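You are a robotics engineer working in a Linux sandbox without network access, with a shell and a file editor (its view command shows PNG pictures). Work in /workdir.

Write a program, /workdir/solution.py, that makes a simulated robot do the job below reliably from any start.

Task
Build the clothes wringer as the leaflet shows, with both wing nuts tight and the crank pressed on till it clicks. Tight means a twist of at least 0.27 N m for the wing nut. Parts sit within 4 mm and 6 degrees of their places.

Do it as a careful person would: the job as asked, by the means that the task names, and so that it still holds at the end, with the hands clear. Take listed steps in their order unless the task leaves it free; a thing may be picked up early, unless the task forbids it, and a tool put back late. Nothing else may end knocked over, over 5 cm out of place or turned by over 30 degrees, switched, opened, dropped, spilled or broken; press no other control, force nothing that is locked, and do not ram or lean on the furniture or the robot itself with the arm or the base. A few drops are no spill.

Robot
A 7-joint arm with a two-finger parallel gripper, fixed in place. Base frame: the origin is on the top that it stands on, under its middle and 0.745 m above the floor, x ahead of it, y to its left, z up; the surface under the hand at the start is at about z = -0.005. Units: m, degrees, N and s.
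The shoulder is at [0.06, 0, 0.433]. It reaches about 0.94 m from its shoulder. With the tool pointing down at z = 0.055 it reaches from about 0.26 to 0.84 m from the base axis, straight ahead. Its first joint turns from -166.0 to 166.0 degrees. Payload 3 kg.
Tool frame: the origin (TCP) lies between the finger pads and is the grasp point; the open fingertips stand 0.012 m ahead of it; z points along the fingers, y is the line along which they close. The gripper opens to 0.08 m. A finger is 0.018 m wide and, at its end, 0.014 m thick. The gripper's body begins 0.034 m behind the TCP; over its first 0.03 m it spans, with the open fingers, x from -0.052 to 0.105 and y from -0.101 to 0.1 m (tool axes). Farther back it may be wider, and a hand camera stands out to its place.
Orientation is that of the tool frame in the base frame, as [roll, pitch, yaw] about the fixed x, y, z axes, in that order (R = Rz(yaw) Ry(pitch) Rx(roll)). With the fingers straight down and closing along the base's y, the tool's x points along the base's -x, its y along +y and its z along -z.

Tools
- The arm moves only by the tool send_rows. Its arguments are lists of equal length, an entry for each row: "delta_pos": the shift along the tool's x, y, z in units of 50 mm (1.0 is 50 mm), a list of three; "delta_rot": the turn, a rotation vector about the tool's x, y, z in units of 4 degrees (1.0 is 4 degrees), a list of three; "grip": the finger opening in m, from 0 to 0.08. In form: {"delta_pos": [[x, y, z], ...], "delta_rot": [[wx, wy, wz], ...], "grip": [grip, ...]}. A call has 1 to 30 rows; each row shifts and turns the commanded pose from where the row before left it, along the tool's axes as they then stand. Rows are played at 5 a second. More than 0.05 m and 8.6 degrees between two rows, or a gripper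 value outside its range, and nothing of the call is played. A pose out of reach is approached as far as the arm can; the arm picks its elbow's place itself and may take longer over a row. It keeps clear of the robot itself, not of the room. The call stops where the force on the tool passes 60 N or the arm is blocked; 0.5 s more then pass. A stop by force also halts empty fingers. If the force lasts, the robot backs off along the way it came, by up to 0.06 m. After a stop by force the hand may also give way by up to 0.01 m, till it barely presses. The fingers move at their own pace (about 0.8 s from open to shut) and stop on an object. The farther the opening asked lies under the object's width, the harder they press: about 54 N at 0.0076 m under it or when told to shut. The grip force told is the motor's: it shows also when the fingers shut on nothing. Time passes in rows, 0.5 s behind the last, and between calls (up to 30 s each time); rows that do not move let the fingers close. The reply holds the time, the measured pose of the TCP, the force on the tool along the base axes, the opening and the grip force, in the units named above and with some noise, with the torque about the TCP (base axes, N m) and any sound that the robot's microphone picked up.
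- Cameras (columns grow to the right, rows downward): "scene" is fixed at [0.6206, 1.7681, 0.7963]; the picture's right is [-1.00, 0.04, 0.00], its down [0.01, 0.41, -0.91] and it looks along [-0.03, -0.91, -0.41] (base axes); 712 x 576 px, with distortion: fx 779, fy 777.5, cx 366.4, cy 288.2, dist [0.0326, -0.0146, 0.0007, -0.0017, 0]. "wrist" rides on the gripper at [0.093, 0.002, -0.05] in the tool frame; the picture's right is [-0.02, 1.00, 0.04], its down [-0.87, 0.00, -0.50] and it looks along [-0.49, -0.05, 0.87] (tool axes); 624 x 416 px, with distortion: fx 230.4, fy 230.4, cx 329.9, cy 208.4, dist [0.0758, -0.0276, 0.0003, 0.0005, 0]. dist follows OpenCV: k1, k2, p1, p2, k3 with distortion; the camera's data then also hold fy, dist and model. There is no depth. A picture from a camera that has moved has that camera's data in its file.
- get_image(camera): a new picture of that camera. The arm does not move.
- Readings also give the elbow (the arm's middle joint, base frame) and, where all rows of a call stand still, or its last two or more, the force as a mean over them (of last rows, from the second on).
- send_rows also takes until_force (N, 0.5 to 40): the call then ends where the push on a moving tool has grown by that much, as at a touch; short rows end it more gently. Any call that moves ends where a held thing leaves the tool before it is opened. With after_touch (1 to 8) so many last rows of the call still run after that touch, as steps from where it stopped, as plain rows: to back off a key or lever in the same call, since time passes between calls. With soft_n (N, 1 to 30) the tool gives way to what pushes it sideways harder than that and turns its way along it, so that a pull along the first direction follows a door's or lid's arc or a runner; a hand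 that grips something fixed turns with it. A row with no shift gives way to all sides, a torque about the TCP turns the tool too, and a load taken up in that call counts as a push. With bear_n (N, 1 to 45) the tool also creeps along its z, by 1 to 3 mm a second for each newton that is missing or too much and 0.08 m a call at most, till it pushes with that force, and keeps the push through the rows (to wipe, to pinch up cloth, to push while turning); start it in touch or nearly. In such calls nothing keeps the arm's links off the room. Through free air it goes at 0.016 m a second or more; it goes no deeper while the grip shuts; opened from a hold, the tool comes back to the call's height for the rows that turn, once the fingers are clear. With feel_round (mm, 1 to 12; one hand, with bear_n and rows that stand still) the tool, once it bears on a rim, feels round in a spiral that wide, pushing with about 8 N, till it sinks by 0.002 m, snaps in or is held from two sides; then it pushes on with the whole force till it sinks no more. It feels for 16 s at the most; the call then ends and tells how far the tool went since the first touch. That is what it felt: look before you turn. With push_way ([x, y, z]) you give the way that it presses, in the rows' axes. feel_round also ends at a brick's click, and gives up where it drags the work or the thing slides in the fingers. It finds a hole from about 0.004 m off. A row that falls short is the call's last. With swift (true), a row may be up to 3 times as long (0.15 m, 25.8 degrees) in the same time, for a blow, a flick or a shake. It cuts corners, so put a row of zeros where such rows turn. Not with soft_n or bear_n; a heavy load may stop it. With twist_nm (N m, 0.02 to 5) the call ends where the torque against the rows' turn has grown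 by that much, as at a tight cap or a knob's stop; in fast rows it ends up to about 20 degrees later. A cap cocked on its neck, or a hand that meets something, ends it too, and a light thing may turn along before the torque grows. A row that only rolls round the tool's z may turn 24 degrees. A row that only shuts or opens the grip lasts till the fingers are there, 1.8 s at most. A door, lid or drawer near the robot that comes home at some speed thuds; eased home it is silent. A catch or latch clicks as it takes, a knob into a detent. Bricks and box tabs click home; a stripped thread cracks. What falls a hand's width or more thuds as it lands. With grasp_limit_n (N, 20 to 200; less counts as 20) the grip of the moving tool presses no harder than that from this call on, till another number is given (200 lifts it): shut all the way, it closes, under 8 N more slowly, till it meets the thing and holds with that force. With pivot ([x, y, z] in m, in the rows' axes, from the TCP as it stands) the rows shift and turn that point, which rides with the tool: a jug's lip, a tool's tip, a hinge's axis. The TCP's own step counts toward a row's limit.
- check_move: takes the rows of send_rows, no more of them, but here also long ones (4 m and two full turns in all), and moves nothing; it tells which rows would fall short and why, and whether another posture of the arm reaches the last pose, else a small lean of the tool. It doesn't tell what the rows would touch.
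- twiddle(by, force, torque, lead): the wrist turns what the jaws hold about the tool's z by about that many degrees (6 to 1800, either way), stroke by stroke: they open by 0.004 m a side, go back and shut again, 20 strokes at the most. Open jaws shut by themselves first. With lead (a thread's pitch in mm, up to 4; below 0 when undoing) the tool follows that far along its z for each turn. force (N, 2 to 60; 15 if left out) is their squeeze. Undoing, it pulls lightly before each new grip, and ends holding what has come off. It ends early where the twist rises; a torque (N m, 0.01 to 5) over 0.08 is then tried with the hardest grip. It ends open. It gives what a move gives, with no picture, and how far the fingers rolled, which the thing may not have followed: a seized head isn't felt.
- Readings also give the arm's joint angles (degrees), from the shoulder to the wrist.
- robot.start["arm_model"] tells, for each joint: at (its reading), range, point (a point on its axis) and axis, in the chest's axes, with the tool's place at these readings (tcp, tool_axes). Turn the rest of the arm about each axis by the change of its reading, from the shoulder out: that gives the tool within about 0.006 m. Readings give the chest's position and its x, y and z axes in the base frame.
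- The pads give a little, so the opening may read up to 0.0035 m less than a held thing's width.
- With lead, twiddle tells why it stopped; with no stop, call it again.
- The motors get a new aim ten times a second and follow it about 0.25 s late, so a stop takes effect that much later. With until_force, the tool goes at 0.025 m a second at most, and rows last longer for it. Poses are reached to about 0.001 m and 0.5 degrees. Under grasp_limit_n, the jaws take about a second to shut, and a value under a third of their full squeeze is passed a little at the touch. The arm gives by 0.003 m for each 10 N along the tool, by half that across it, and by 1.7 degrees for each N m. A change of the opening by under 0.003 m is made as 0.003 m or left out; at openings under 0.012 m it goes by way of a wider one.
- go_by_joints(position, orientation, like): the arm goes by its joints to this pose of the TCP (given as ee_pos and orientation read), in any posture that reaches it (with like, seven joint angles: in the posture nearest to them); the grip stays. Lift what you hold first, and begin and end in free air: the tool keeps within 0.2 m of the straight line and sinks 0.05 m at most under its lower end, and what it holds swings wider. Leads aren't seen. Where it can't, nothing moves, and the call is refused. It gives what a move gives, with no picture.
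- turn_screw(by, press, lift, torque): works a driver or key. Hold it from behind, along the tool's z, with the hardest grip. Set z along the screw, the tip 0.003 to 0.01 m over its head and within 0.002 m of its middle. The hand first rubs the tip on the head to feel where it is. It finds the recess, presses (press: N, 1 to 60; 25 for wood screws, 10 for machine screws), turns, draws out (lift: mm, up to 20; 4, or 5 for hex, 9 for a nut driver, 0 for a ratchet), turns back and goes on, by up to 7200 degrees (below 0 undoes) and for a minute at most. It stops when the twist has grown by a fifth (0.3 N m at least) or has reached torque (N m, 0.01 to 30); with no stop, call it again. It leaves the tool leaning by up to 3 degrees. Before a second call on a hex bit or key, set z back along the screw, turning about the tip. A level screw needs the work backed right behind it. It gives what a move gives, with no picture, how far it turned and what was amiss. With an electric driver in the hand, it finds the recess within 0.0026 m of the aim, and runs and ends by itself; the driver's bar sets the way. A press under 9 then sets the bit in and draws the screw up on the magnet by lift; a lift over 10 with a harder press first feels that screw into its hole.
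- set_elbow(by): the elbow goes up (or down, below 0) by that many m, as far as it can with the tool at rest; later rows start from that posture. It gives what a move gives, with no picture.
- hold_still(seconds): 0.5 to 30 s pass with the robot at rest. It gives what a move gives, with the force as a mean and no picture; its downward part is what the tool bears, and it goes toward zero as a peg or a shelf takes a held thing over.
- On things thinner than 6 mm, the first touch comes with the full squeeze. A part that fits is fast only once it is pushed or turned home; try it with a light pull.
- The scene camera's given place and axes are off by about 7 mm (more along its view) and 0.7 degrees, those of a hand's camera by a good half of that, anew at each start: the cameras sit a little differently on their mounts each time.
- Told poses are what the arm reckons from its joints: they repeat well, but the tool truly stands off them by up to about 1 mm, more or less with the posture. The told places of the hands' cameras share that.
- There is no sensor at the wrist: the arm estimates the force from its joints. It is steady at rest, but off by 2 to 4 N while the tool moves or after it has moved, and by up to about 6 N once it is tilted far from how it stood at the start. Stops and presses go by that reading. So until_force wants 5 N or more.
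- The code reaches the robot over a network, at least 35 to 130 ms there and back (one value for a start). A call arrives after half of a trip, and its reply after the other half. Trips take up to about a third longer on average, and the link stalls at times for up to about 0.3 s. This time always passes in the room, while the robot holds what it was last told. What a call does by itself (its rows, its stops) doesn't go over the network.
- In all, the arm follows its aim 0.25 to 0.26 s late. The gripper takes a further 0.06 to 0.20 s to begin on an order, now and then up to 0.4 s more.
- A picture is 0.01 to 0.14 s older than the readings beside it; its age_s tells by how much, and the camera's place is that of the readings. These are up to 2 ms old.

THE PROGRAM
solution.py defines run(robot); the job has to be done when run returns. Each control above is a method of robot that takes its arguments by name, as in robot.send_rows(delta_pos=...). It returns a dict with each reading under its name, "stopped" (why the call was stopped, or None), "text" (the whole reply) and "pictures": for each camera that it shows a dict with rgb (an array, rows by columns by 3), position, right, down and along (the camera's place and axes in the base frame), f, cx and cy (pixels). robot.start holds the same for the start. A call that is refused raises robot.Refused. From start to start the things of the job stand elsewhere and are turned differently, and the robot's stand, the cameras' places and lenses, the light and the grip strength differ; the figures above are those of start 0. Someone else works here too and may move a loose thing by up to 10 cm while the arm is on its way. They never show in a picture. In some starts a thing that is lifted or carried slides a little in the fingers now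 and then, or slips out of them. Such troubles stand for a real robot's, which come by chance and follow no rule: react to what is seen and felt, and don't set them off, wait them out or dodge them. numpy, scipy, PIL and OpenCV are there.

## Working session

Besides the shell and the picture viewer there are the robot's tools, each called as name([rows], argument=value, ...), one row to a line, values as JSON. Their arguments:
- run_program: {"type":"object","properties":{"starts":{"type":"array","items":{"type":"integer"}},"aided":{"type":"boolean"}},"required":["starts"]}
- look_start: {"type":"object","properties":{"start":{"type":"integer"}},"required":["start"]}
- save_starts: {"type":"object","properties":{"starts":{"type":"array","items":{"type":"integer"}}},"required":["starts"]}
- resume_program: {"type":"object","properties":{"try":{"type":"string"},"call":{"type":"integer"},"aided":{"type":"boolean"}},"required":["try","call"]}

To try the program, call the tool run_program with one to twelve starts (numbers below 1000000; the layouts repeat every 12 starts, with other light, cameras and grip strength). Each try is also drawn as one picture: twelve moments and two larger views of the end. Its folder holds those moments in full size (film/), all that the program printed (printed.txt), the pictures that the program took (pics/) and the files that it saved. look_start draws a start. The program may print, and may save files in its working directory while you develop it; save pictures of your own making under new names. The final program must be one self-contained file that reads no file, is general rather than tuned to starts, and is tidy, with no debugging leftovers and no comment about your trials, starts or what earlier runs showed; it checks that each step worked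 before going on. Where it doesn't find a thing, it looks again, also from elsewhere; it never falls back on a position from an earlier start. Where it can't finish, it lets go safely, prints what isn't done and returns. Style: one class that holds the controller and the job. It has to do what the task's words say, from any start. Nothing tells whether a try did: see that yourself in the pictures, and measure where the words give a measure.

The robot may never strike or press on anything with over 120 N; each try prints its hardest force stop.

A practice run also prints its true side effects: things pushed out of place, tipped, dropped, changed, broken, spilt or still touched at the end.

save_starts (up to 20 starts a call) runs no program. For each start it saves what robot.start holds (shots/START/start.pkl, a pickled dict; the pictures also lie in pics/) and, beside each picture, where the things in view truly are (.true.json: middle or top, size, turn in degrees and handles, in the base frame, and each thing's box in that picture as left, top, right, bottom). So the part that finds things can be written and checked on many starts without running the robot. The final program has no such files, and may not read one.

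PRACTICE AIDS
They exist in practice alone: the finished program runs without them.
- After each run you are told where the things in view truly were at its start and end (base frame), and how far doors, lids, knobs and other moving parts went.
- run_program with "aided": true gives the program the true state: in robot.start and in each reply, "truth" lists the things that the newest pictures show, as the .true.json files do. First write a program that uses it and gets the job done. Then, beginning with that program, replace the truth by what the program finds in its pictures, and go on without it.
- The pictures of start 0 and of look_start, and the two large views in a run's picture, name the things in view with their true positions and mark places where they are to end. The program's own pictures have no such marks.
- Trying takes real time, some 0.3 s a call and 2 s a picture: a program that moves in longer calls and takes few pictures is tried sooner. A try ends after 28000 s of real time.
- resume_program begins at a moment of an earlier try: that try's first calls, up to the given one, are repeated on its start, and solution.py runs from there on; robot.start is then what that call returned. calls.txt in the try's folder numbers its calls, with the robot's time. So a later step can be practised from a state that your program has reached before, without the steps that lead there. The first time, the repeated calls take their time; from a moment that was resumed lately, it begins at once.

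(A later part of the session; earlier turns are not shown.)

```bash
cd /workdir && cat src/e_arm.py
```

```text
# Stances for looking over the table: x, y, z (mm, frame axes), the camera's heading and its added dip (degrees).
SURVEY = [(-110, -10, 220, 200, 25), (-290, -60, 200, 200, 0), (-320, -70, 220, 270, 5), (-20, -40, 220, 270, 10),
          (-70, -20, 220, 360, -10), (180, -130, 215, 380, 25), (360, -150, 140, 360, 15), (360, 30, 140, 360, 15),
          (400, -60, 140, 270, 15), (240, 20, 150, 270, 15), (250, -170, 140, 270, 15), (370, -130, 140, 200, 15),
          (300, 20, 150, 190, 15)]
LOOKOUT = 0.28  # the height from which the frame is looked for
SLIGHT_TURN = 25  # degrees: a turn of the hand that is always made the short way round
HEIGHTS = (0.05, 0.08, 0.11, 0.15, 0.19, 0.22, 0.25, 0.28, 0.32)  # at which the tool may cross the table


class WringerBuilder:
    """The arm's controller and the job."""

    def __init__(self, robot):
        self.robot = robot
        self.reply = self.tool = self.joints = self.opening = None
        self.parts, self.steps, self.shunned, self.mirages, self.doubted = [], [], [], [], []
        self.held = self.hold = self.width = self.frame = self.site = None
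        self.heard, self.askew, self.idle_twists = "", False, [0.05]
        self.note(robot.start)
        self.aim, self.grip = self.tool, min(self.opening, 0.08)
        model = robot.start["arm_model"]
        joints = np.array(model["point"]) + robot.start["chest position"]
        self.shoulder = joints[1]
        self.upper_arm, self.forearm = norm(joints[3] - joints[1]), norm(joints[4] - joints[3])
        wrist = np.array(model["tool_axes"]) @ (np.array(model["point"][4]) - model["tcp"])
        self.wrist_aside, self.wrist_back = norm(wrist[:2]), -wrist[2]
        self.forearm_bend = np.radians(angle(joints[4] - joints[3], model["axis"][4]))
        self.roll_middle = np.mean(model["range"][6])
        self.mount = inverse(self.tool) @ make_view(robot.start["pictures"]["wrist"]).told
        self.lens = np.eye(4)
        self.grey = np.log(np.full(3, 128, np.float32))
        self.finger, self.palm = solid(*finger_shape(), step=3), solid(*palm_shape(self.mount[:3, 3]), step=12)
        self.wrist, self.body = solid(*wrist_shape(), step=20), solid([self.palm.pieces[0] / MM], step=50)
        self.scale = 1.0

    # ------------------------------------------------------------ the arm

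    def note(self, reply):
        self.reply = reply
        self.tool = pose(Rotation.from_euler("xyz", reply["orientation"], degrees=True).as_matrix(), reply["ee_pos"])
        self.joints, self.opening = np.array(reply["joint angles"]), reply["opening"]
        self.heard += "".join(line for line in reply["text"].splitlines() if line.startswith("heard"))

    def grip_holds(self):
        """Tells whether the fingers hold their part as they did; if not, notes whether it has fallen or only turned."""
        gone = "left the tool" in (self.reply["stopped"] or "")
        if not gone and abs(self.opening - self.width) < min(4 * MM, self.width / 2):
            return True
        self.note(self.robot.hold_still(seconds=1.0))
        log("DROPPED" if self.opening < 0.7 * MM else "ASKEW", self.held.kind.name, self.opening, self.width)  # DEV
        self.width, self.askew = self.opening, True
        if self.opening < 0.7 * MM:
            self.lose_fallen(self.held)
            self.held = None
        return False

    def posture(self, T):
        """The arm with its elbow up and the tool at T, for one pose or an array of them."""
        x, z = T[..., :3, 0], T[..., :3, 2]
        knuckle = T[..., :3, 3] - z * self.wrist_back - self.shoulder
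        inward = unit(z * dot(knuckle, z)[..., None] - knuckle)
        span = knuckle + inward * self.wrist_aside
        length, out = np.sqrt(dot(span, span)), unit(span * [1, 1, 0])
        cosine = (length ** 2 + self.forearm ** 2 - self.upper_arm ** 2) / (2 * length * self.forearm)
        dip = (np.arccos(np.clip(cosine, -1, 1)) - np.arcsin(span[..., 2] / length) + self.forearm_bend)[..., None]
        axis, level = out * np.cos(dip) - EZ * np.sin(dip), np.cross(EZ, out)
        roll = np.degrees(np.arctan2(dot(np.cross(inward, x), z), dot(inward, x))) - self.roll_middle
        return Record(wrist=span + self.shoulder, axis=axis, roll=wrapped(roll),
                      bend=np.degrees(np.arcsin(dot(np.cross(axis, z), level))), aside=dot(z, level),
                      spare=self.upper_arm + self.forearm - length)

    def lean_and_heading(self, T):
        """A tool pose as a lean from straight down and a heading, counted the way that the last joint can turn."""
        lean = swing(-EZ, T[:3, 2])
        x = lean[:3, :3].T @ T[:3, 0]
        heading = np.degrees(np.arctan2(-x[1], -x[0]))
        out = T[:3, 3] - T[:3, 2] * self.wrist_back - self.shoulder
        roll = self.posture(T).roll + self.roll_middle
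        if turn_between(T, self.tool) < SLIGHT_TURN:
            roll = wrapped(roll, self.joints[6] + self.joints[4] * np.cos(np.radians(self.joints[5])))
        return rotvec(lean), wrapped(heading, np.degrees(np.arctan2(out[1], out[0])) - roll)

    def between(self, A, B, step, swivel):
        """Tool poses from A to B, at most step metres and swivel degrees apart, easing in and out."""
        (lean_a, heading_a), (lean_b, heading_b) = self.lean_and_heading(A), self.lean_and_heading(B)
        if turn_between(A, B) < SLIGHT_TURN:
            heading_b = wrapped(heading_b, heading_a)
        sweep = abs(heading_b - heading_a) + np.degrees(norm(lean_b - lean_a))
        count = max(1, int(np.ceil(max(norm(B[:3, 3] - A[:3, 3]) / step, sweep / swivel))))
        pace = np.ones(count) if count < 3 else np.r_[0.4, np.ones(count), 0.4]
        return [pose(rotation(lean_a + (lean_b - lean_a) * u), A[:3, 3] + (B[:3, 3] - A[:3, 3]) * u)
                @ turn(EZ, heading_a + (heading_b - heading_a) * u) @ turn(EY, 180)
                for u in np.cumsum(pace) / pace.sum()]

    def play(self, poses, **options):
        """Sends the tool through the poses, one row each; tells whether all of them were played without mishap."""
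        for first in range(0, len(poses), 30):
            batch = [rounded(T) for T in poses[first:first + 30]]
            rows = [inverse(a) @ b for a, b in zip([rounded(self.aim)] + batch, batch)]
            shifts = [(row[:3, 3] / 0.05).round(7).tolist() for row in rows]
            turns = [(np.degrees(rotvec(row)) / 4).round(7).tolist() for row in rows]
            grips = [float(self.grip)] * len(rows)
            try:
                self.note(self.robot.send_rows(delta_pos=shifts, delta_rot=turns, grip=grips, **options))
            except self.robot.Refused:
                log("Refused", traceback.format_exc()[-300:])  # DEV
                return False
            self.aim = batch[-1]
            log("  play", len(rows), options or "", "at", self.where(), "err", (self.tool[:3, 3] - self.aim[:3, 3]) / MM, round(turn_between(self.tool, self.aim), 2), self.reply["ft_force"], "open", self.opening, "q", self.joints.round().tolist(), self.reply["stopped"] or "")  # DEV
            short = (self.reply["stopped"] or "out of reach" in self.reply["text"]
                     or norm((self.tool - self.aim)[:3, 3]) > 0.03 or turn_between(self.tool, self.aim) > 12)
            log("SHORT", [l for l in self.reply["text"].splitlines() if "reach" in l]) if short and not self.reply["stopped"] else 0  # DEV
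            if self.held and not self.grip_holds() or short:
                self.aim = self.tool
                return False
        return True

    def move(self, *goals, step=0.04, swivel=8.0, rest=0):
        """Moves through free air by way of the given poses; tells whether the tool arrived."""
        poses = []
        for a, b in zip((self.aim,) + goals, goals):
            poses += self.between(a, b, step, swivel)
        self.play(poses + poses[-1:] * rest)
        miss = inverse(self.aim) @ self.tool
        share = 1.0 if norm(miss[:3, 3]) > 2 * MM or turn_between(miss, np.eye(4)) > 1 else 0.2 * (len(poses) > 3)
        self.aim = self.aim @ pose(rotation(rotvec(miss) * share), miss[:3, 3] * share)
        return norm(self.tool[:3, 3] - goals[-1][:3, 3]) < 6 * MM and turn_between(self.tool, goals[-1]) < 3

    def steer(self, goal, step=0.004, rest=1, **options):
        """A short move that also makes up for what the tool now stands off its aim."""
        return self.play((poses := self.between(self.aim, goal @ inverse(self.tool) @ self.aim, step, 3.0))
                         + poses[-1:] * rest, **options)

    def feel(self, goal, force, step=0.004):
        """Steers to a pose until something stands in the way; gives the distance that is left."""
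        left, held = np.inf, self.held
        while not self.steer(goal, step, until_force=force) and self.held is held:
            before, left = left, norm((self.tool - goal)[:3, 3])
            if left < 1.5 * MM or left > before - MM:
                break
        return norm((self.tool - goal)[:3, 3])

    def set_grip(self, opening, **options):
        self.grip = float(np.clip(opening, 0, 0.08))
        self.play([self.aim] * 2, **options)

    def picture(self):
        """A new view from the hand's camera, which also tells the tool's pose more finely than the readings."""
        picture = self.robot.get_image(camera="wrist")["pictures"]["wrist"]
        view = make_view(picture)
        view.T, view.tool, view.opening = view.told @ self.lens, view.told @ inverse(self.mount), self.opening
        self.balance(view)
        view.id = keep_shot(picture, self)  # DEV
        return view

    def stance(self, x, y, z, heading, pitch=0.0):
        """A tool pose over the board's point (mm): the camera looks along heading, and further down by pitch."""
        return self.site @ at_mm(x, y, z) @ turn(EZ, heading) @ turn(EY, 180 + pitch)
```

```bash
cd /workdir && sed -n 1,412p src/h_act.py
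```

```text
    # ------------------------------------------------------------ taking and setting down

    def inspect(self, plan):
        """Looks at a part from close by on the way to its grasp; tells whether the plan still holds."""
        part, s = plan.part, plan.part.kind.solid
        at = plan.T @ plan.grasp.G
        top = apply(part.T, s.corners)[:, 2].max()
        hover = backed(at, top - at[2, 3] + 32 * MM)
        upright = pose(swing(at[:3, 2], -EZ)[:3, :3] @ at[:3, :3], np.r_[at[:2, 3], top + 55 * MM])
        first = [raised(T, up * MM) @ at_mm(-back, 0, 0) for up in (0, 30, 70, 110) for back in (60, 30)
                 for T in (upright, raised(hover, 20 * MM))]
        self.grip = min(plan.opening, 0.08)
        first = next((T for T in first if self.strain(T) < 9 and self.room(T) >= FREE_AIR), raised(hover, 0.05))
        views = [self.picture() for T in (first, hover) if self.travel(T)]
        arrived = norm((self.tool - hover)[:3, 3]) < 6 * MM and turn_between(self.tool, hover) < 3
        self.review(views, part)
        seen = views and self.confirm(part, plan.T, views)
        if not (arrived and seen):
            self.shunned.append(at)
            return False
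        still = norm((part.T - plan.T)[:3, 3]) < 6 * MM and turn_between(part.T, plan.T) < 10
        plan.T = part.T
        at, things = plan.T @ plan.grasp.G, self.obstacles(part)
        return (still and not any(other.T is None and other.near is not None for other in self.parts)
                and min(gap(piece, thing, MM) for piece in self.hand(at, self.grip) for thing in things) > -MM)

    def onto_batten(self, part):
        """How far aside to grasp a washer that overhangs its batten, so that the first pad pushes it on and not off."""
        points = apply(self.site, self.rests[0].points) - part.T[:3, 3]
        under, across = points[np.linalg.norm(points, axis=1) < 0.03], self.site[:3, 0]
        perched = len(under) and part.T[2, 3] > self.floors[2] - 2 * MM and abs(part.T[2, 2]) > 0.9
        if part.kind.name != "washer" or not perched:
            return np.eye(4)
        return shift(across * np.clip(under.mean(0) @ across, -2.5 * MM, 2.5 * MM))

    def take(self, plan):
        """Grasps a part from over it and lifts it; tells whether it is in the hand."""
        part, grasp, start = plan.part, plan.grasp, self.tool
        part.confirmed = False
        at, gentle = self.onto_batten(part) @ plan.T @ grasp.G, part.kind.name in ("pan", "washer") or not grasp.firm
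        self.steer(backed(at, self.tool[2, 3] - at[2, 3] - 12 * MM), step=0.008, rest=0)
        for height in (14, 3) if outward(at).any() else (3,):
            self.feel(backed(at, height * MM), 9)
        left = self.feel(at, 9)
        if left < 2.5 * MM:
            if grasp.grounded:
                self.steer(raised(at, -7 * MM), step=MM / 2, until_force=5)
            self.set_grip(0, grasp_limit_n=30 if gentle else 200)
            slip = inverse(self.tool) @ plan.T @ grasp.G
            log("took", part.kind.name, "width", round(grasp.width / MM, 1), self.opening / MM, slip[:3, 3] / MM, self.reply["grip_force"])  # DEV
            pinched = not grasp.firm and self.opening > min(6 * MM, *part.kind.solid.half)
            if pinched or abs(self.opening - grasp.width) < 4.5 * MM:
                self.held, self.width, self.askew, part.felt = part, self.opening, False, False
                self.hold = pose(rotation(rotvec(slip) * EY), slip[:3, 3] * [1, 0, 1]) @ inverse(grasp.H)
                self.steer(raised(self.tool, 0.015 if outward(at).any() else 0.025), step=0.008, rest=0)
                return self.held is not None
            part.felt, part.kind.rests = self.opening > MM, part.kind.falls
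            self.set_grip(plan.opening)
        log("TAKE FAILED")  # DEV
        self.shunned.append(at)
        self.steer(start, step=0.01)
        self.examine(part)
        return False

    def check_hold(self):
        """Looks at the part in the hand; tells whether it still sits as it did. A spring is too slight to be judged so.

        That it has slid down must fit the picture clearly better than that it hasn't, and a slide aside better again.
        """
        kind, s = self.held.kind, self.held.kind.solid
        if kind.name == "spring" or not self.in_plain_view(self.tool):
            return True
        view = self.picture()
        view.free = ~view.blind
        others, was = self.hand(view.tool, self.opening)[1:] + self.scenery(self.held), view.tool @ self.hold
        axes, to_beat, found = swing(view.tool[:3, 2], -backward(view.tool)) @ view.tool, 0.2, was
        pitches = np.arange(-9, 10) * (1.5 if kind.large else 5)
        scores = []  # DEV
        for down, aside, slide in ((0, 0, 0.1), (8, 1, 2), (6, 9, 2))[:2 + (kind.name == "guide")]:
            shifts = np.array([axes[:3, :3] @ [x, 0, z] for x in range(-aside, aside + 1) for z in range(down + 1)])
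            starts = [view.tool @ about(3 * MM * EZ, turn(EY, a)) @ self.hold for a in (pitches if down else [0])]
            rough = sorted((best_shift(s, T, [view], shifts * MM, 2, others, 100) for T in starts), key=lambda f: -f[0])
            slack = (axes, (0.1, 0.1, slide, 0.3, 4 * slide, 0.3))
            fits = [refine(s, T, [view], (4, 3, 2, 1.3, 0.9, 0.6), others, slack)
                    for T in [was] + [T for _, T in rough[:4]]]
            score, T = max(((support(s, T, [view], others), T) for T in fits), key=lambda f: f[0])
            scores.append(score)  # DEV
            if score > to_beat:
                to_beat, found = score + 0.11, unspun(kind, T, was)
        slid = np.linalg.norm(apply(found, s.corners) - apply(was, s.corners), axis=1).max()
        log("hold", kind.name, round(slid / MM, 1), (inverse(view.tool) @ found - self.hold)[:3, 3] / MM, np.degrees(rotvec(inverse(view.tool) @ found @ inverse(self.hold))), np.round(scores, 2).tolist(), true_error(self, kind, was), true_error(self, kind, found))  # DEV
        show(self, [view], kind, found)  # DEV
        if slid < max(1.5 * MM, 0.025 * s.radius):
            return True
        log("SLID")  # DEV
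        self.hold = inverse(view.tool) @ found
        return False

    def in_plain_view(self, T):
        """Whether the camera would see the held part with the tool at T."""
        points = apply(T @ self.hold, self.held.kind.solid.points)
        return unblocked(Record(T=T @ self.mount), points, self.scenery(self.held)).mean() > 0.8

    def bite(self, goal):
        """How far past the rim of its guides a part has to sink to be surely in them; a tilted one binds early."""
        if goal.tilt:
            return MM / np.tan(np.radians(goal.tilt))
        return 3 * MM if goal.seat.kind.name == "spring" else 6 * MM

    def lower(self, end, out):
        """Moves the tool against a direction to a pose, or till the held part is stopped; gives the way left."""
        for force in (7, 9):
            arrived = not self.held or self.steer(end, step=0.003, until_force=force)
            if arrived or (self.tool - end)[:3, 3] @ out < 3 * MM:
                break
        return (self.tool - end)[:3, 3] @ out

    def insert(self, goal, out):
        """Lowers the held part into its guides, trying to the sides if it meets their rim; tells whether it is in."""
        kind, depth, beyond = self.held.kind, goal.seat.entry - goal.drop, MM * (goal.drop == 0)
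        rings = ((0, 1), (1.2, 6), (2.4, 10))[:2 + goal.seat.missed]
        asides = [swing(EZ, out)[:3, :3] @ turn(EZ, a)[:3, 0] * radius * MM for radius, count in rings
                  for a in np.arange(count) * 360 / count]
        end = goal.T @ inverse(self.hold)
        self.steer(shift(out * (depth + 7 * MM)) @ end)
        for aside in asides:
            self.steer(shift(out * (depth + 3 * MM) + aside) @ end)
            left = self.lower(shift(aside - out * beyond) @ end, out) - beyond
            if self.askew:
                return False
            log("left", round(left / MM, 1), "of", round(depth / MM, 1), aside @ self.frame[:3, :3] / MM, true_error(self, kind, self.tool @ self.hold))  # DEV
            inside = left < max(2.5 * MM, depth - self.bite(goal))
            steady = not (kind.large or not inside and not aside.any()) or self.check_hold()
            if inside and (steady or self.misfit(kind, self.tool @ self.hold, goal.T) < 5 * MM):
                return True
            self.steer(shift(out * (depth + (3 if steady else 14) * MM - left)) @ self.tool)
            if not steady:
                return False
        goal.seat.missed = True
        return False

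    def misfit(self, kind, T, goal):
        """How far a part at pose T is, at its worst point, from lying as it would at the goal."""
        corners = kind.solid.corners
        return min(np.linalg.norm(apply(unspun(kind, P, goal), corners) - apply(goal, corners), axis=1).max()
                   for P in lookalikes(kind, T))

    def carry(self, goal):
        """Takes the held part to a tool pose; a small one goes round the front of the frame rather than across it."""
        x, y, _ = apply(inverse(self.frame), np.linspace(self.tool[:3, 3], goal[:3, 3])).T
        across = np.mean((np.abs(x) < 0.14) & (y > -0.085) & (y < 0.06)) * np.hypot(np.ptp(x), np.ptp(y))
        for along in np.clip(x[[0, -1]], -0.18, 0.18) if across > 0.12 and not self.held.kind.large else ():
            stops = (pose(goal[:3, :3], np.r_[apply(self.frame, [along, -0.14, 0])[:2], z]) for z in HEIGHTS[2:])
            stop = next((T for T in stops if self.strain(T) < 9 and self.room(T) >= FREE_AIR), None)
            if stop is None or not self.travel(stop):
                break
        return not self.askew and self.travel(goal)

    def deliver(self, goal, firm):
        """Brings the held part to the goal or, failing that, to a free place; gives the goal that it has reached."""
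        part, kind = self.held, self.held.kind
        for attempt in range(7):
            out = goal.T[:3, 2] if goal.seat and kind.name == "crank" else EZ
            over, hold = 14 * MM + (goal.seat.entry - goal.drop if goal.seat else 0), self.hold
            poised = shift(out * over) @ goal.T @ inverse(hold)
            stop = poised if self.in_plain_view(poised) else self.way_out(poised)
            arrived = stop is not None and not self.askew and self.carry(stop) and not self.askew
            steady = arrived and (not firm or self.check_hold())
            if steady and stop is not poised:
                arrived = steady = self.feel(poised, 10) < 3 * MM and not self.askew
            if steady:
                if not goal.seat:
                    self.lower(raised(goal.T, -MM) @ inverse(hold), EZ)
                if (not goal.seat or self.insert(goal, out)) and not self.askew:
                    return goal
            if not self.held or self.askew and not goal.seat:
                break
            slid = hold is not self.hold
            if not slid and not self.askew:
                self.shunned.append(goal.T @ inverse(hold))
            again = attempt < 4 and not self.askew and (not arrived or slid and not (goal.seat and kind.name == "bar"))
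            goals = again and (self.seat_goals(goal.seat) if goal.seat else self.berth_goals(kind, goal.rest, 0))
            plan = goals and self.plan(part, goals, self.obstacles(part)) or self.plan_aside(part)
            log("REPLAN", arrived, slid, plan and bool(plan.goal.seat))  # DEV
            if not plan:
                break
            goal = plan.goal
        if self.held:
            self.set_down([] if goal.seat else [goal.T])
        return None

    def set_down(self, places=()):
        """Sets the held part down by touch, at one of the poses or else where it was taken from."""
        part = self.held
        for T in [raised(P @ inverse(self.hold), up) for P in [*places, part.T] for up in (0.04, 0.08)]:
            if not self.held or self.travel(T):
                break
        self.lower(raised(self.tool, self.floors[0] - self.tool[2, 3]), EZ)
        if self.held:
            self.let_go()
            self.lose_fallen(part)

    def let_go(self, tilted=False):
        """Opens the fingers a little and draws them off; a tilted part gets a tap on its high edge, lest it wedge."""
        self.held.T, self.held = self.tool @ self.hold, None
        self.set_grip(self.opening + LET_GO + MM)
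        here, downhill = self.tool, -9 * np.sign(self.tool[2, 1])
        for y, z in ((0, -10), (downhill, -10), (downhill, 0), (downhill, -10)) if tilted else ():
            self.feel(here @ at_mm(0, y, z), 8)
        away = self.way_out(self.aim)
        self.steer(self.aim @ at_mm(0, 0, -35) if away is None else away, step=0.006)

    def press_on(self, seat):
        """Pushes the held crank along its shaft until it clicks, then draws the rollers back to the middle."""
        def short():
            return (self.tool @ self.hold - seat.T)[:3, 3] @ out

        def clicked():
            return "snap" in self.heard or "click" in self.heard

        out, pushes = seat.T[:3, 2], []
        while self.held and len(pushes) < 30 and short() > -8 * MM and not (pushes and pushes[-1] - min(pushes) > 14):
            last, stride = clicked(), out * max(MM, short() / 2)
            self.play([shift(-stride * k / 4) @ self.aim for k in (1, 2, 3, 4, 4, 4)])
            pushes.append(self.reply["ft_force"] @ out)
            log("press", last, short() / MM, pushes[-1])  # DEV
            if last:
                break
        for _ in range(2):
            self.steer(shift(-out * short()) @ self.tool, step=MM)
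        return clicked()

    def see_seated(self, part, seat, views):
        """The support and pose of a part that was let go on its way into a seat."""
        kind, s, others = part.kind, part.kind.solid, self.scenery(part)
        goal = min(lookalikes(kind, seat.T), key=lambda T: turn_between(T, part.T))
        if kind.name in ("nut", "crank"):
            starts = [goal @ turn(EZ, a) for a in range(0, 180 if kind.name == "nut" else 360, 6)]
            shifts = np.arange(-9, 9, 0.5)[:, None] * MM * goal[:3, 2]
        else:
            starts = [goal, pose(part.T[:3, :3], goal[:3, 3])]
            shifts = np.arange(-MM, seat.entry + 3 * MM, MM / 2)[:, None] * EZ
        rough = sorted((best_shift(s, T, views, shifts, 1, others, 100) for T in starts), key=lambda f: -f[0])
        fits = [refine(s, T, views, (2, 1.3, 0.9, 0.6), others, (goal, (0.5, 0.5, 1, 1, 1, 3)))
                for T in [goal] + [T for _, T in rough[:2]]]
        scores = [support(s, T, views, others) for T in fits]
        best = 0 if scores[0] > 0.85 * max(scores) and len(starts) == 2 else int(np.argmax(scores))
        log("seen", kind.name, len(views), np.round(scores, 2).tolist(), (fits[best] - goal)[:3, 3] @ self.frame[:3, :3] / MM, round(turn_between(unspun(kind, fits[best], goal), goal), 1), "merit", round(self.merit(kind, fits[best], views, others), 2), "seat", true_error(self, kind, goal))  # DEV
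        show(self, views, kind, fits[best])  # DEV
        return scores[best], fits[best]

    def check_seat(self, part, seat):
        """Looks whether a part sits in its seat, and notes where it is."""
        views = [self.picture()]
        if self.pushed_frame(views) is not None:
            self.follow_frame()
        for least, more in ((0.33, 2), (SEEN, 0)):
            score, T = self.see_seated(part, seat, views)
            off = norm(apply(T, part.kind.solid.middle * EZ) - apply(seat.T, part.kind.solid.middle * EZ))
            if score > least and off < 3.7 * MM and abs(T[:3, 2] @ seat.T[:3, 2]) > np.cos(np.radians(6)):
                part.T, part.seat = T if part.kind.name in ("nut", "crank") else seat.T, seat
                return True
            if more:
                views += self.look_round(seat.T[:3, 3], 60, more)
        log("NOT SEATED")  # DEV
        part.T = T
        if score < 0.3:
            self.lose(part)
        return False

    def fell_home(self, part, seat):
        """Whether a part that was lost at a seat has dropped into it rather than beside it."""
        lost_there = part.T is None and part.near is not None and norm(part.near[:2] - seat.T[:2, 3]) < 0.045
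        if not lost_there or part.kind.name == "crank":
            return False
        self.hunt()
        if part.T is not None:
            return False
        part.T = seat.T
        return self.check_seat(part, seat)

    def drag(self, part):
        """Draws a part that can't be grasped where it lies to a better place; tells whether that could be tried."""
        plan = self.plan_drag(part)
        log("DRAG", part.kind.name, plan and plan[1] / MM)  # DEV
        if not plan:
            return False
        on, way = plan
        self.grip = 0.0
        if not self.travel(raised(on, 0.012)):
            return False
        self.steer(raised(on, -5 * MM), step=MM, until_force=6)
        pressed = raised(self.aim, -6 * MM)
        self.play([pressed] * 3)
        self.play(self.between(pressed, shift(way) @ pressed, 0.004, 3), until_force=25)
        self.steer(raised(self.tool, 0.03), step=0.008)
        self.lose_fallen(part)
        return True

    def carry_out(self, plan):
        """Makes a planned move; tells whether it has filled a seat."""
        log("plan", plan.part.kind.name, describe(self, plan))  # DEV
        goal = self.inspect(plan) and self.take(plan) and self.deliver(plan.goal, plan.grasp.firm)
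        if not goal:
            return False
        fast = not (goal.seat and plan.part.kind.name == "crank") or self.press_on(goal.seat)
        if self.held is None:
            return False
        self.let_go(bool(goal.seat and goal.tilt))
        if not goal.seat:
            plan.part.T = goal.rest
            if not plan.grasp.firm:
                self.shunned.append(goal.T @ plan.grasp.H)
            if plan.goal.seat and plan.goal.seat.missed:
                self.follow_frame()
        return bool(goal.seat) and fast and self.check_seat(plan.part, goal.seat)

    # ------------------------------------------------------------ the wing nuts

    def snug(self):
        """Turns on in small steps to learn whether a nut has come home, and tightens it if so.

        The torque readings are coarse, so the last few are averaged and their mean on the free thread is taken off.
        """
        twists = []
        for _ in range(40):
            self.play([self.aim @ turn(EZ, 1.5)] * 3)
            twists.append(self.reply["moment"][2] - np.mean(self.idle_twists))
            log("snug", round((np.degrees(rotvec(inverse(self.tool) @ self.aim)[2])) / 1.7, 2), round(twists[-1], 2), self.joints[6], self.opening)  # DEV
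            if len(twists) > 1 and min(twists[-2:]) > 1.5 * TIGHT or sum(twists[-4:]) / 4 > TIGHT:
                return True
            if len(twists) > 9 and np.mean(twists[-6:]) < TIGHT / 5:
                break
        return False

    def tighten(self, part):
        """Runs a wing nut down its stud in half turns until it is tight; tells whether it is."""
        seat, pitch = part.seat, 1.5 * self.scale * MM
        home = self.frame[2, 3] + (POST_TOP + BAR_THICK + 3) * self.scale * MM
        wide, hub = 46 * self.scale * MM, part.kind.grasps[0].G
        upright = pose(swing(part.T[:3, 2], EZ)[:3, :3] @ part.T[:3, :3], np.r_[seat.T[:2, 3], max(part.T[2, 3], home)])
        at = min((T @ hub for T in lookalikes(part.kind, upright)), key=lambda T: abs(self.posture(T).roll + 45))
        self.grip = wide
        if not (self.travel(raised(at, 0.03)) and self.steer(raised(at, 0.01)) and self.steer(at, until_force=12)):
            return False
        tight, sweep = False, 90 - self.posture(at).roll
        for _ in range(22):
            self.set_grip(0, grasp_limit_n=200)
            left = at[2, 3] - hub[2, 3] - home
            count, sink = int(np.ceil(sweep / (15 if left > 2 * pitch else 6))), min(pitch * sweep / 360, left)
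            shares = np.arange(1, count + 1) / count
            turned = self.play([raised(self.aim, -sink * u) @ turn(EZ, sweep * u) for u in shares], twist_nm=0.45)
            log("stroke", _, turned, round((self.tool[2, 3] - hub[2, 3] - home) / MM, 1), 0, self.reply["moment"], self.reply["ft_force"], self.joints[6], self.opening)  # DEV
            if turned and (left > 2 * pitch or self.reply["moment"][2] < np.mean(self.idle_twists) + 0.3):
                self.idle_twists.append(self.reply["moment"][2])
            else:
                tight = self.snug()
            self.aim = self.tool
            self.set_grip(wide)
            if tight:
                break
            here = pose(swing(self.tool[:3, 2], -EZ)[:3, :3] @ self.tool[:3, :3], at[:3, 3] - EZ * sink)
            back = 180 * (self.posture(here).roll > 30)
            at = here @ turn(EZ, -back)
            self.play([here @ turn(EZ, -back * k / 8) for k in range(9)])
            self.steer(at)
            sweep = 90 - self.posture(at).roll
        self.steer(raised(self.tool, 0.035), step=0.008)
        views = [self.picture()]
        if self.pushed_frame(views) is not None:
            self.follow_frame()
        part.T = self.see_seated(part, seat, views)[1]
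        log("TIGHT", tight, (part.T[2, 3] - home) / MM)  # DEV
        return tight and part.T[2, 3] < home + 2 * MM and "crack" not in self.heard

    # ------------------------------------------------------------ the job

    def make_way(self, seat):
        """Moves aside the loose parts that filling a seat would hem in."""
        for part in self.parts:
            if part.kind is not seat.kind and not part.seat and part.T is not None:
                things = self.obstacles(part)
                if (gap((part.kind.solid, part.T), self.stand, 0.1) < 0.1
                        and not self.within_reach(part.kind, part.T, things + [(seat.kind.solid, seat.T)])
                        and (plan := self.plan_aside(part))):
                    self.carry_out(plan)

    def fit(self, seat):
        """Does one step of the leaflet; tells whether it worked."""
        self.make_way(seat)
        stuck = 0
        for _ in range(32):
            self.hunt(seat.kind)
            plan, self.heard = self.plan_step(seat), ""
            if not plan:
                for part in self.loose(seat.kind):
                    if not part.confirmed:
                        self.examine(part)
                plan = self.plan_next(seat)
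            if plan and (self.carry_out(plan) or plan.part.kind is seat.kind and self.fell_home(plan.part, seat)):
                return seat.kind.name != "nut" or self.tighten(plan.part) or self.tighten(plan.part)
            if not plan:
                log("NO PLAN", seat.kind.name)  # DEV
                stuck += 1
                if stuck > 5:
                    break
                for part in self.loose(seat.kind):
                    if not self.drag(part):
                        self.lose(part)
        return False
```

```bash
cd /workdir && cat src/g_plan.py
```

```text
    # ------------------------------------------------------------ planning

    def hand(self, T, opening):
        """The palm and both fingers as (solid, pose) pairs."""
        out = shift(EY * opening / 2)
        return [(self.palm, T), (self.finger, T @ out), (self.finger, T @ np.diag([-1, -1, 1, 1]) @ out)]

    def obstacles(self, but=None):
        return self.fixed + self.scenery(but)[1:]

    def strain(self, T):
        """How awkward tool poses are for the arm; infinite where they can't be taken."""
        arm, lean = self.posture(T), np.degrees(np.arccos(np.clip(-T[..., 2, 2], -1, 1)))
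        cost = (lean / 60 + 3 * ramp(np.abs(arm.roll), 130, 180) ** 2 + 6 * ramp(arm.bend, 25, -25) ** 2
                + 2 * arm.aside ** 2 + 2 * ramp(arm.spare, 0.04, 0.005) ** 2 + 3 * ramp(arm.spare, 0.39, 0.425))
        return np.where((lean < 72) & (arm.spare > 0.005) & (arm.spare < 0.425) & (arm.bend > -25), cost, np.inf)

    def crowding(self, T, opening, things):
        """How tight the hand stands among things; infinite where it touches them."""
        arm, cost = self.posture(T), 0.0
        wrist = (self.wrist, shift(arm.wrist) @ swing(EZ, arm.axis))
        pairs = [(wrist, thing) for thing in things] + [((self.body, T), self.keep_out)]
        if any(gap(*pair, FREE_AIR) < FREE_AIR for pair in pairs):
            return np.inf
        for piece, least, ample in zip(self.hand(T, opening), (2.5, 0.4, 0.4), (10, 4, 4)):
            for thing in things:
                room = gap(piece, thing, ample * MM) / MM
                if room < least:
                    return np.inf
                on_floor = piece[0] is self.finger and (thing is self.table or thing is self.board)
                cost += (0.1 if on_floor else 1.2) * ((ample - room) / (ample - least)) ** 2
        return cost

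    def room(self, T):
        """How far the hand and what it holds keep from everything at tool pose T, up to the width of free air."""
        moving = self.hand(T, max(self.grip, self.opening))
        moving += [(self.held.kind.solid, T @ self.hold)] if self.held else []
        things = self.obstacles(self.held) + [self.keep_out]
        return min(gap(piece, thing, FREE_AIR) for thing in things for piece in moving)

    def way_out(self, T):
        """The nearest pose in free air that the tool reaches from T in a straight line, or None."""
        least = min(self.room(T) - 0.5 * MM, 2 * MM)
        ahead, front = self.frame[:3, 0], -self.frame[:3, 1]
        for way in (unit(backward(T) + outward(T)), backward(T), -T[:3, 2], unit(front + EZ / 3), unit(ahead + EZ / 3),
                    unit(EZ / 3 - front)):
            for length in np.arange(0, 0.17, 0.005):
                room = self.room(P := shift(way * length) @ T)
                if room < least:
                    break
                over = (raised(P, up) for up in np.arange(0.015, 0.21 - P[2, 3], 0.015))
                if room >= FREE_AIR and all(self.room(Q) > 6 * MM for Q in over):
                    return P
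        return None

    def route(self, start, end):
        """Poses that lead from one pose in free air to another: up as far as needed, across, and down."""
        ends = [[T] + [raised(T, z - T[2, 3]) for z in HEIGHTS if z > T[2, 3] + 0.01] for T in (start, end)]
        lowest = self.floors[1] + min(0.1, norm((end - start)[:2, 3]))
        ways = sorted(([a, b] for a in ends[0] for b in ends[1] if min(a[2, 3], b[2, 3]) > lowest),
                      key=lambda way: way[0][2, 3] + way[1][2, 3])
        for by_front in (False, True):
            for way in ways:
                if by_front:
                    heading = np.mean([self.lean_and_heading(T)[1] for T in way])
                    front = shift(np.r_[self.spot(170, -140, 0)[:2, 3], max(T[2, 3] for T in way)])
                    way.insert(1, front @ turn(EZ, heading) @ turn(EY, 180))
                poses = [T for a, b in zip(way, way[1:]) for T in self.between(a, b, 0.02, 10)]
                arm = self.posture(np.array(poses))
                if arm.spare.min() > 0.002 and arm.bend.min() > min(0, arm.bend[0] - 5, arm.bend[-1] - 5) and all(
                        self.room(T) > FREE_AIR - MM for first in (2, 0, 3, 1) for T in poses[first::4]):
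                    return way
        return None

    def travel(self, goal):
        """Goes to a tool pose, over and around things and feeling its way in; tells whether the tool arrived."""
        start, end = self.way_out(self.aim), self.way_out(goal)
        if start is None:
            log("NO WAY OUT")  # DEV
            self.feel(raised(self.tool, max(0, self.frame[2, 3] + 0.25 - self.tool[2, 3])), 10)
            start = self.aim
        way = None if end is None else self.route(start, end)
        log("travel", apply(inverse(self.frame), goal[:3, 3]) / MM, way and [int(T[2, 3] / MM) for T in way], end is None)  # DEV
        if way is None:
            return False
        way = [start] + way + [end]
        way = [b for a, b in zip([self.aim] + way, way) if not np.allclose(a, b)] or [end]
        return self.move(*way, rest=1) and (np.allclose(end, goal) or self.feel(goal, 10) < 3 * MM)

    def seat_goals(self, seat):
        """Where a part may be let go for a seat: in it, or a little above, from where it slides home."""
        return [Record(T=about(raised(T, drop * MM)[:3, 3], turn(self.frame[:3, 0], tilt)) @ raised(T, drop * MM),
                       seat=seat, drop=drop * MM, tilt=tilt, cost=drop / 6 + tilt / 8)
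                for T in lookalikes(seat.kind, seat.T) for drop in seat.drops for tilt in seat.tilts]

    def berths(self, part, things):
        """Poses in which a part can rest on free places of the board."""
        kind, s = part.kind, part.kind.solid
        points = np.array([self.spot(x, y, BOARD_TOP)[:3, 3]
                           for x in range(-340, 380, 20) for y in range(-180, 60, 20)])
        room = np.min([distance(other, apply(inverse(P), points + EZ * 5 * MM)) for other, P in things[2:]], axis=0)
        beside = distance(self.stand[0], apply(inverse(self.frame), points))
        costs = (4 * ramp(room, 0.08, 0) ** 2 + 2 * ramp(beside, 0.13, 0.05)
                 + np.linalg.norm(points - part.T[:3, 3], axis=1) + 6 * np.abs(np.linalg.norm(points, axis=1) - 0.6))
        rests = [(T, period) for down, period in kind.rests
                 if (size := np.ptp(apply(T := resting(s, down), s.corners), axis=0)).min() > 0.2 * size[2]]
        chosen, found = [], []
        for k in np.argsort(costs):
            if len(chosen) < 3 + 3 * kind.large and all(norm(points[k] - points[other]) > 0.07 for other in chosen):
                chosen.append(k)
                poses = [shift(points[k]) @ turn(EZ, a) @ T for T, period in rests for a in range(0, period, 30)]
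                found += [(costs[k] + 3 * (T[2, 2] < 0.9), T) for T in poses
                          if all(gap((s, T), thing, 0.01) >= 0.01 for thing in things[2:])]
        if kind.name == "shelf":
            found += [(0.0, T) for T in (self.spot(*SHELF_REST) @ at_mm(x, 0, 0) for x in (0, 20, -20))
                      if all(gap((s, T), thing, 0.005) >= 0.005 for thing in things[4:])]
        return found

    def berth_goals(self, kind, T, cost):
        """Where a part may be let go to rest at T: there, or tipped so little that it settles there."""
        s, goals = kind.solid, []
        if kind.large:
            tilts = [(EX, 62)] + [(EY, 72), (EY, 80)] * (kind.name == "pan") if len(kind.rests) > 1 else []
        else:
            axes = [EY] if kind.tube else [EY, EX]
            tilts = [(axis, tilt) for tilt in ((8,) if s.half[2] > 0.02 else (9, 18)) for axis in axes]
        for P in lookalikes(kind, T):
            goals += [Record(T=raised(P, up * MM), rest=T, seat=None, drop=up * MM, cost=cost + up) for up in (0, 3)]
            for tipped in [P @ turn(axis, side * tilt) for axis, tilt in tilts for side in SIDES if T[2, 2] > 0.99]:
                corner = s.corners[apply(tipped, s.corners)[:, 2].argmin()]
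                goals.append(Record(T=shift(apply(P, corner) - apply(tipped, corner)) @ tipped, rest=T, seat=None,
                                    drop=0.0, cost=cost + min(turn_between(P, tipped) / 8, 3)))
        return goals

    def appraise(self, grasp, option, things):
        """What the tightness of taking or letting go a part by a grasp adds to the cost; notes the best opening."""
        T = option.T @ (grasp.H if hasattr(option, "seat") else grasp.G)
        alike = [P for P in self.shunned if norm((T - P)[:3, 3]) < 0.03 and abs(T[:3, 1] @ P[:3, 1]) > 0.95]
        same = sum(norm((T - P)[:3, 3]) < 0.01 and turn_between(T, P) < 18 for P in alike)
        shut = self.crowding(T, grasp.width, things) + len(alike) + (0, 4, np.inf)[min(2, same)]
        if shut == np.inf or hasattr(option, "seat"):
            return shut if shut == np.inf else (shut + self.crowding(T, grasp.width + LET_GO, things)) / 2
        cost, option.opening = min((extra + self.crowding(T, grasp.width + more, things), grasp.width + more)
                                   for more, extra in ((12 * MM, 0), (6 * MM, 0.5)))
        return shut + cost

    def plan(self, part, goals, things, berths=()):
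        """The first move on the cheapest way to bring a part to one of the goals, if need be by way of berths.

        Places and grasps are the nodes of a graph; its edges are checked for room only once they lie on the best path.
        """
        kind, grasps = part.kind, part.kind.grasps
        if self.held:
            grasps = [Record(G=inverse(self.hold), H=inverse(self.hold), width=self.opening, cost=0, fits=True)]
        takes = [[Record(T=P, cost=5) for P in lookalikes(kind, T)] for T in [part.T] + [T for _, T in berths]] + [[]]
        puts = [[]] + [self.berth_goals(kind, T, cost) for cost, T in berths] + [goals]
        end, edges = len(puts) - 1, {}
        for place in range(end + 1):
            for options, way in ((takes[place], 1), (puts[place], -1)):
                holds = np.array([grasp.G if way > 0 else grasp.H for grasp in grasps])
                tools = np.array([option.T for option in options]).reshape(-1, 1, 4, 4) @ holds
                lowest = (tools[..., 2, :3] @ self.palm.corners.T).min(-1) + tools[..., 2, 3]
                costs = np.where(lowest > self.floors[int(0 < place < end)] + 2 * MM, self.strain(tools), np.inf)
                suited = [grasp.fits or not (place == end and goals[0].seat) for grasp in grasps]
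                for k, g in np.argwhere((costs < np.inf) & suited):
                    cost = costs[k, g] + options[k].cost + (grasps[g].cost if way > 0 else 0.1)
                    edges.setdefault((place, end + 1 + g)[::way], []).append([cost, False, options[k]])
        if self.held:
            edges[0, end + 1] = [[1, True, Record(T=None, opening=None)]]
        weights = np.zeros((end + 1 + len(grasps),) * 2)
        for edge, options in edges.items():
            options.sort(key=lambda option: option[0])
            weights[edge] = options[0][0]
        weights = csr_matrix(weights)
        while True:
            costs, before = dijkstra(weights, indices=0, return_predecessors=True)
            if costs[end] == np.inf:
                return None
            nodes = [end]
            while nodes[0]:
                nodes.insert(0, before[nodes[0]])
            path = list(zip(nodes, nodes[1:]))
            edge = next((edge for edge in path[:1] + path[:0:-1] if not edges[edge][0][1]), None)
            if edge is None:
                take, put = (edges[edge][0][2] for edge in path[:2])
                return Record(part=part, cost=costs[end], grasp=grasps[nodes[1] - end - 1], T=take.T,
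                              moves=len(path) // 2,  # DEV
                              opening=take.opening, goal=put)
            cost, _, option = edges[edge][0]
            option = Record(**vars(option))
            edges[edge][0] = [cost + self.appraise(grasps[max(edge) - end - 1], option, things), True, option]
            edges[edge].sort(key=lambda option: option[0])
            weights[edge] = edges[edge][0][0]

    def plan_step(self, seat):
        """The best next move for a seat, with any of the loose parts of its kind that have been seen."""
        goals, plans = self.seat_goals(seat), []
        for roundabout in (False, True):
            for part in self.loose(seat.kind):
                things = self.obstacles(part)
                plans.append(self.plan(part, goals, things, self.berths(part, things) if roundabout else ()))
            best = min(filter(None, plans), key=lambda plan: plan.cost, default=None)
            if best and best.cost < 20:
                break
        return best

    def plan_aside(self, part, *away_from):
        """The best move that brings a part to another, free place, and well away from the given things."""
        things = self.obstacles(part)
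        goals = [goal for cost, T in self.berths(part, things) if part is self.held or norm((T - part.T)[:2, 3]) > 0.05
                 if all(gap((part.kind.solid, T), thing, 0.055) >= 0.055 for thing in away_from)
                 for goal in self.berth_goals(part.kind, T, cost)]
        if part is self.held and part.kind.large:
            goals.append(Record(T=part.T, rest=part.T, seat=None, drop=0.0, cost=0.0))
        return self.plan(part, goals, things) if goals else None

    def plan_pinch(self, part):
        """A move that gets a small part out of a spot or a lie in which none of its grasps has room.

        If it can be, the part is tipped toward the nearest of its rests; a washer on its edge so that it falls flat.
        """
        if part.kind.large:
            return None
        s, things, best = part.kind.solid, self.obstacles(part), None
        now, rest = -part.T[2, :3], nearest_rest(part.kind, part.T) @ part.T[:3, :3]
        downs = [(0, rest), (1, unit(rest + now)), (8, now)]
        if part.kind.name == "washer" and abs(part.T[2, 2]) < 0.2:
            downs = [(0, unit(0.32 * EZ + now))]
        places = np.unique([apply(T, s.middle)[:2].round(4) for _, T in self.berths(part, things)], axis=0)
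        rests = [(cost, shift(np.r_[place, self.floors[1]]) @ turn(EZ, a) @ resting(s, down))
                 for place in places if norm(place - part.T[:2, 3]) > 0.03
                 for a in range(0, 360, 45) for cost, down in downs]
        goals = [Record(T=raised(T, up * MM), rest=T, seat=None, drop=up * MM, cost=cost + up / 3)
                 for cost, T in rests for up in (0, 4, 8)]
        poses = np.array([goal.T for goal in goals]).reshape(-1, 4, 4)
        for grasp in pinches(s, part.T):
            take, cost = Record(T=part.T), grasp.cost + self.strain(part.T @ grasp.G)
            bound = best.cost if best else np.inf
            if cost < bound and (cost := cost + self.appraise(grasp, take, things)) < bound:
                costs = cost + self.strain(poses @ grasp.G) + [goal.cost for goal in goals]
                best = next((Record(part=part, cost=costs[k], grasp=grasp, goal=goals[k], **vars(take))
                             for k in np.argsort(costs)
                             if costs[k] < bound and self.appraise(grasp, goals[k], things) < 3), best)
        return best

    def plan_clearing(self, part):
        """A move that takes away a loose neighbour of a part, the nearest that can be taken."""
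        hemmed = (part.kind.solid, part.T)
        near = [(gap(hemmed, (other.kind.solid, other.T), 0.05), k)
                for k, other in enumerate(self.parts) if other is not part and not other.seat and other.T is not None]
        plans = (self.plan_aside(self.parts[k], hemmed) for room, k in sorted(near) if room < 0.05)
        return next(filter(None, plans), None)

    def within_reach(self, kind, T, things):
        """Whether any grasp of a part at pose T has room among the things."""
        return any(self.strain(P @ grasp.G) < 6 and self.appraise(grasp, Record(T=P), things) < np.inf
                   for P in lookalikes(kind, T) for grasp in kind.grasps)

    def plan_drag(self, part):
        """Where the shut fingertips can bear on a part that can't be grasped, and a way to draw it that frees it."""
        def clear(way):
            return all(gap((s, shift(way * u + EZ * 3 * MM) @ part.T), thing, MM) > 0
                       for u in (0.3, 0.6, 1) for thing in things)

        def drawback(way):
            return abs(norm(middle + way) - 0.6) - self.within_reach(part.kind, shift(way) @ part.T, things)

        s, things = part.kind.solid, self.obstacles(part)
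        points, middle = apply(part.T, s.points), apply(part.T, s.middle)
        ways = (turn(EZ, a)[:3, 0] * length for length in (0.06, 0.03) for a in range(0, 360, 30))
        ways = sorted(filter(clear, ways), key=drawback)
        spots = (points + unit(middle - points) * 8 * MM)[::len(points) // 60 + 1]
        spots[:, 2] = [points[np.linalg.norm((points - spot)[:, :2], axis=1) < 0.02, 2].max() for spot in spots]
        tools = np.array([shift(spot + EZ * 9 * MM * np.sin(np.radians(abs(lean))))
                          @ turn(EZ, heading) @ turn(EY, 180 + lean) @ at_mm(0, 0, -12)
                          for spot in spots for heading in range(0, 360, 30) for lean in (0, 20, -20, 40, -40)])
        costs = self.strain(tools) + 4 * np.linalg.norm(tools[:, :2, 3] - middle[:2], axis=1) / s.radius
        best = [tools[k] for k in np.argsort(costs)[:200] if costs[k] < np.inf]
        return next(((T, way) for way in ways[:6] for T in best
                     if all(self.strain(P) + self.crowding(P, 0, things) < np.inf for P in (T, shift(way) @ T))), None)

    def plan_next(self, seat):
        """The next move toward filling a seat, or None."""
        others = (way(part) for way in (self.plan_aside, self.plan_pinch, self.plan_clearing)
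                  for part in self.loose(seat.kind))
        return self.plan_step(seat) or next(filter(None, others), None)

    def seats(self):
        """The leaflet's steps: each part's place, how far above it the part meets its guides, and how to let go."""
        def seat(name, T, entry, drops=(0,), tilts=(0,)):
            return Record(kind=self.kinds[name], T=T, entry=entry * self.scale * MM, drops=drops, tilts=tilts,
                          done=False, missed=False)

        axle, along = SILL_TOP + 12.6 + SHAFT_RADIUS, turn(EY, 90)
        block, washer = SILL_TOP + 61.6, POST_TOP + BAR_THICK
        ends, studs = [(s * POST_X, 0) for s in SIDES], [(s * POST_X, -s * STUD_Y) for s in SIDES]
        return ([seat("pan", self.spot(0, 0, 10.2), 5.5)]
                + [seat("fork", self.spot(*xy, SILL_TOP), POST_TOP - SILL_TOP, range(0, 40, 3)) for xy in ends]
                + [seat("drive roller", self.spot(0, 0, axle) @ along, block - axle + SHAFT_RADIUS),
                   seat("top roller", self.spot(0, 0, axle + 2 * ROLLER_RADIUS) @ along, 10)]
                + [seat("block", self.spot(*xy, block), POST_TOP - block, range(0, 30, 2)) for xy in ends]
                + [seat("spring", self.spot(*xy, block + 14.3), 9.5, (0, 1.5, 3)) for xy in ends]
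                + [seat("bar", self.spot(0, 0, POST_TOP), STUD_TOP - POST_TOP)]
                + [seat("washer", self.spot(*xy, washer), STUD_TOP - washer, (1, 3, 5, 7)) for xy in studs]
                + [seat("nut", self.spot(*xy, STUD_TOP - 7.2), 7.2) for xy in studs]
                + [seat("shelf", self.spot(0, PIN_Y, PIN_FOOT), PIN_TOP - PIN_FOOT, (21,), range(14, 30, 2))]
                + [seat("guide", self.spot(s * PIN_X, PIN_Y, PIN_FOOT + 8.4), PIN_TOP - PIN_FOOT - 8.4, (0, 2, 4, 6))
                   for s in SIDES]
                + [seat("crank", self.spot(DRIVE_END - 17, 0, axle) @ along, 19)])
```

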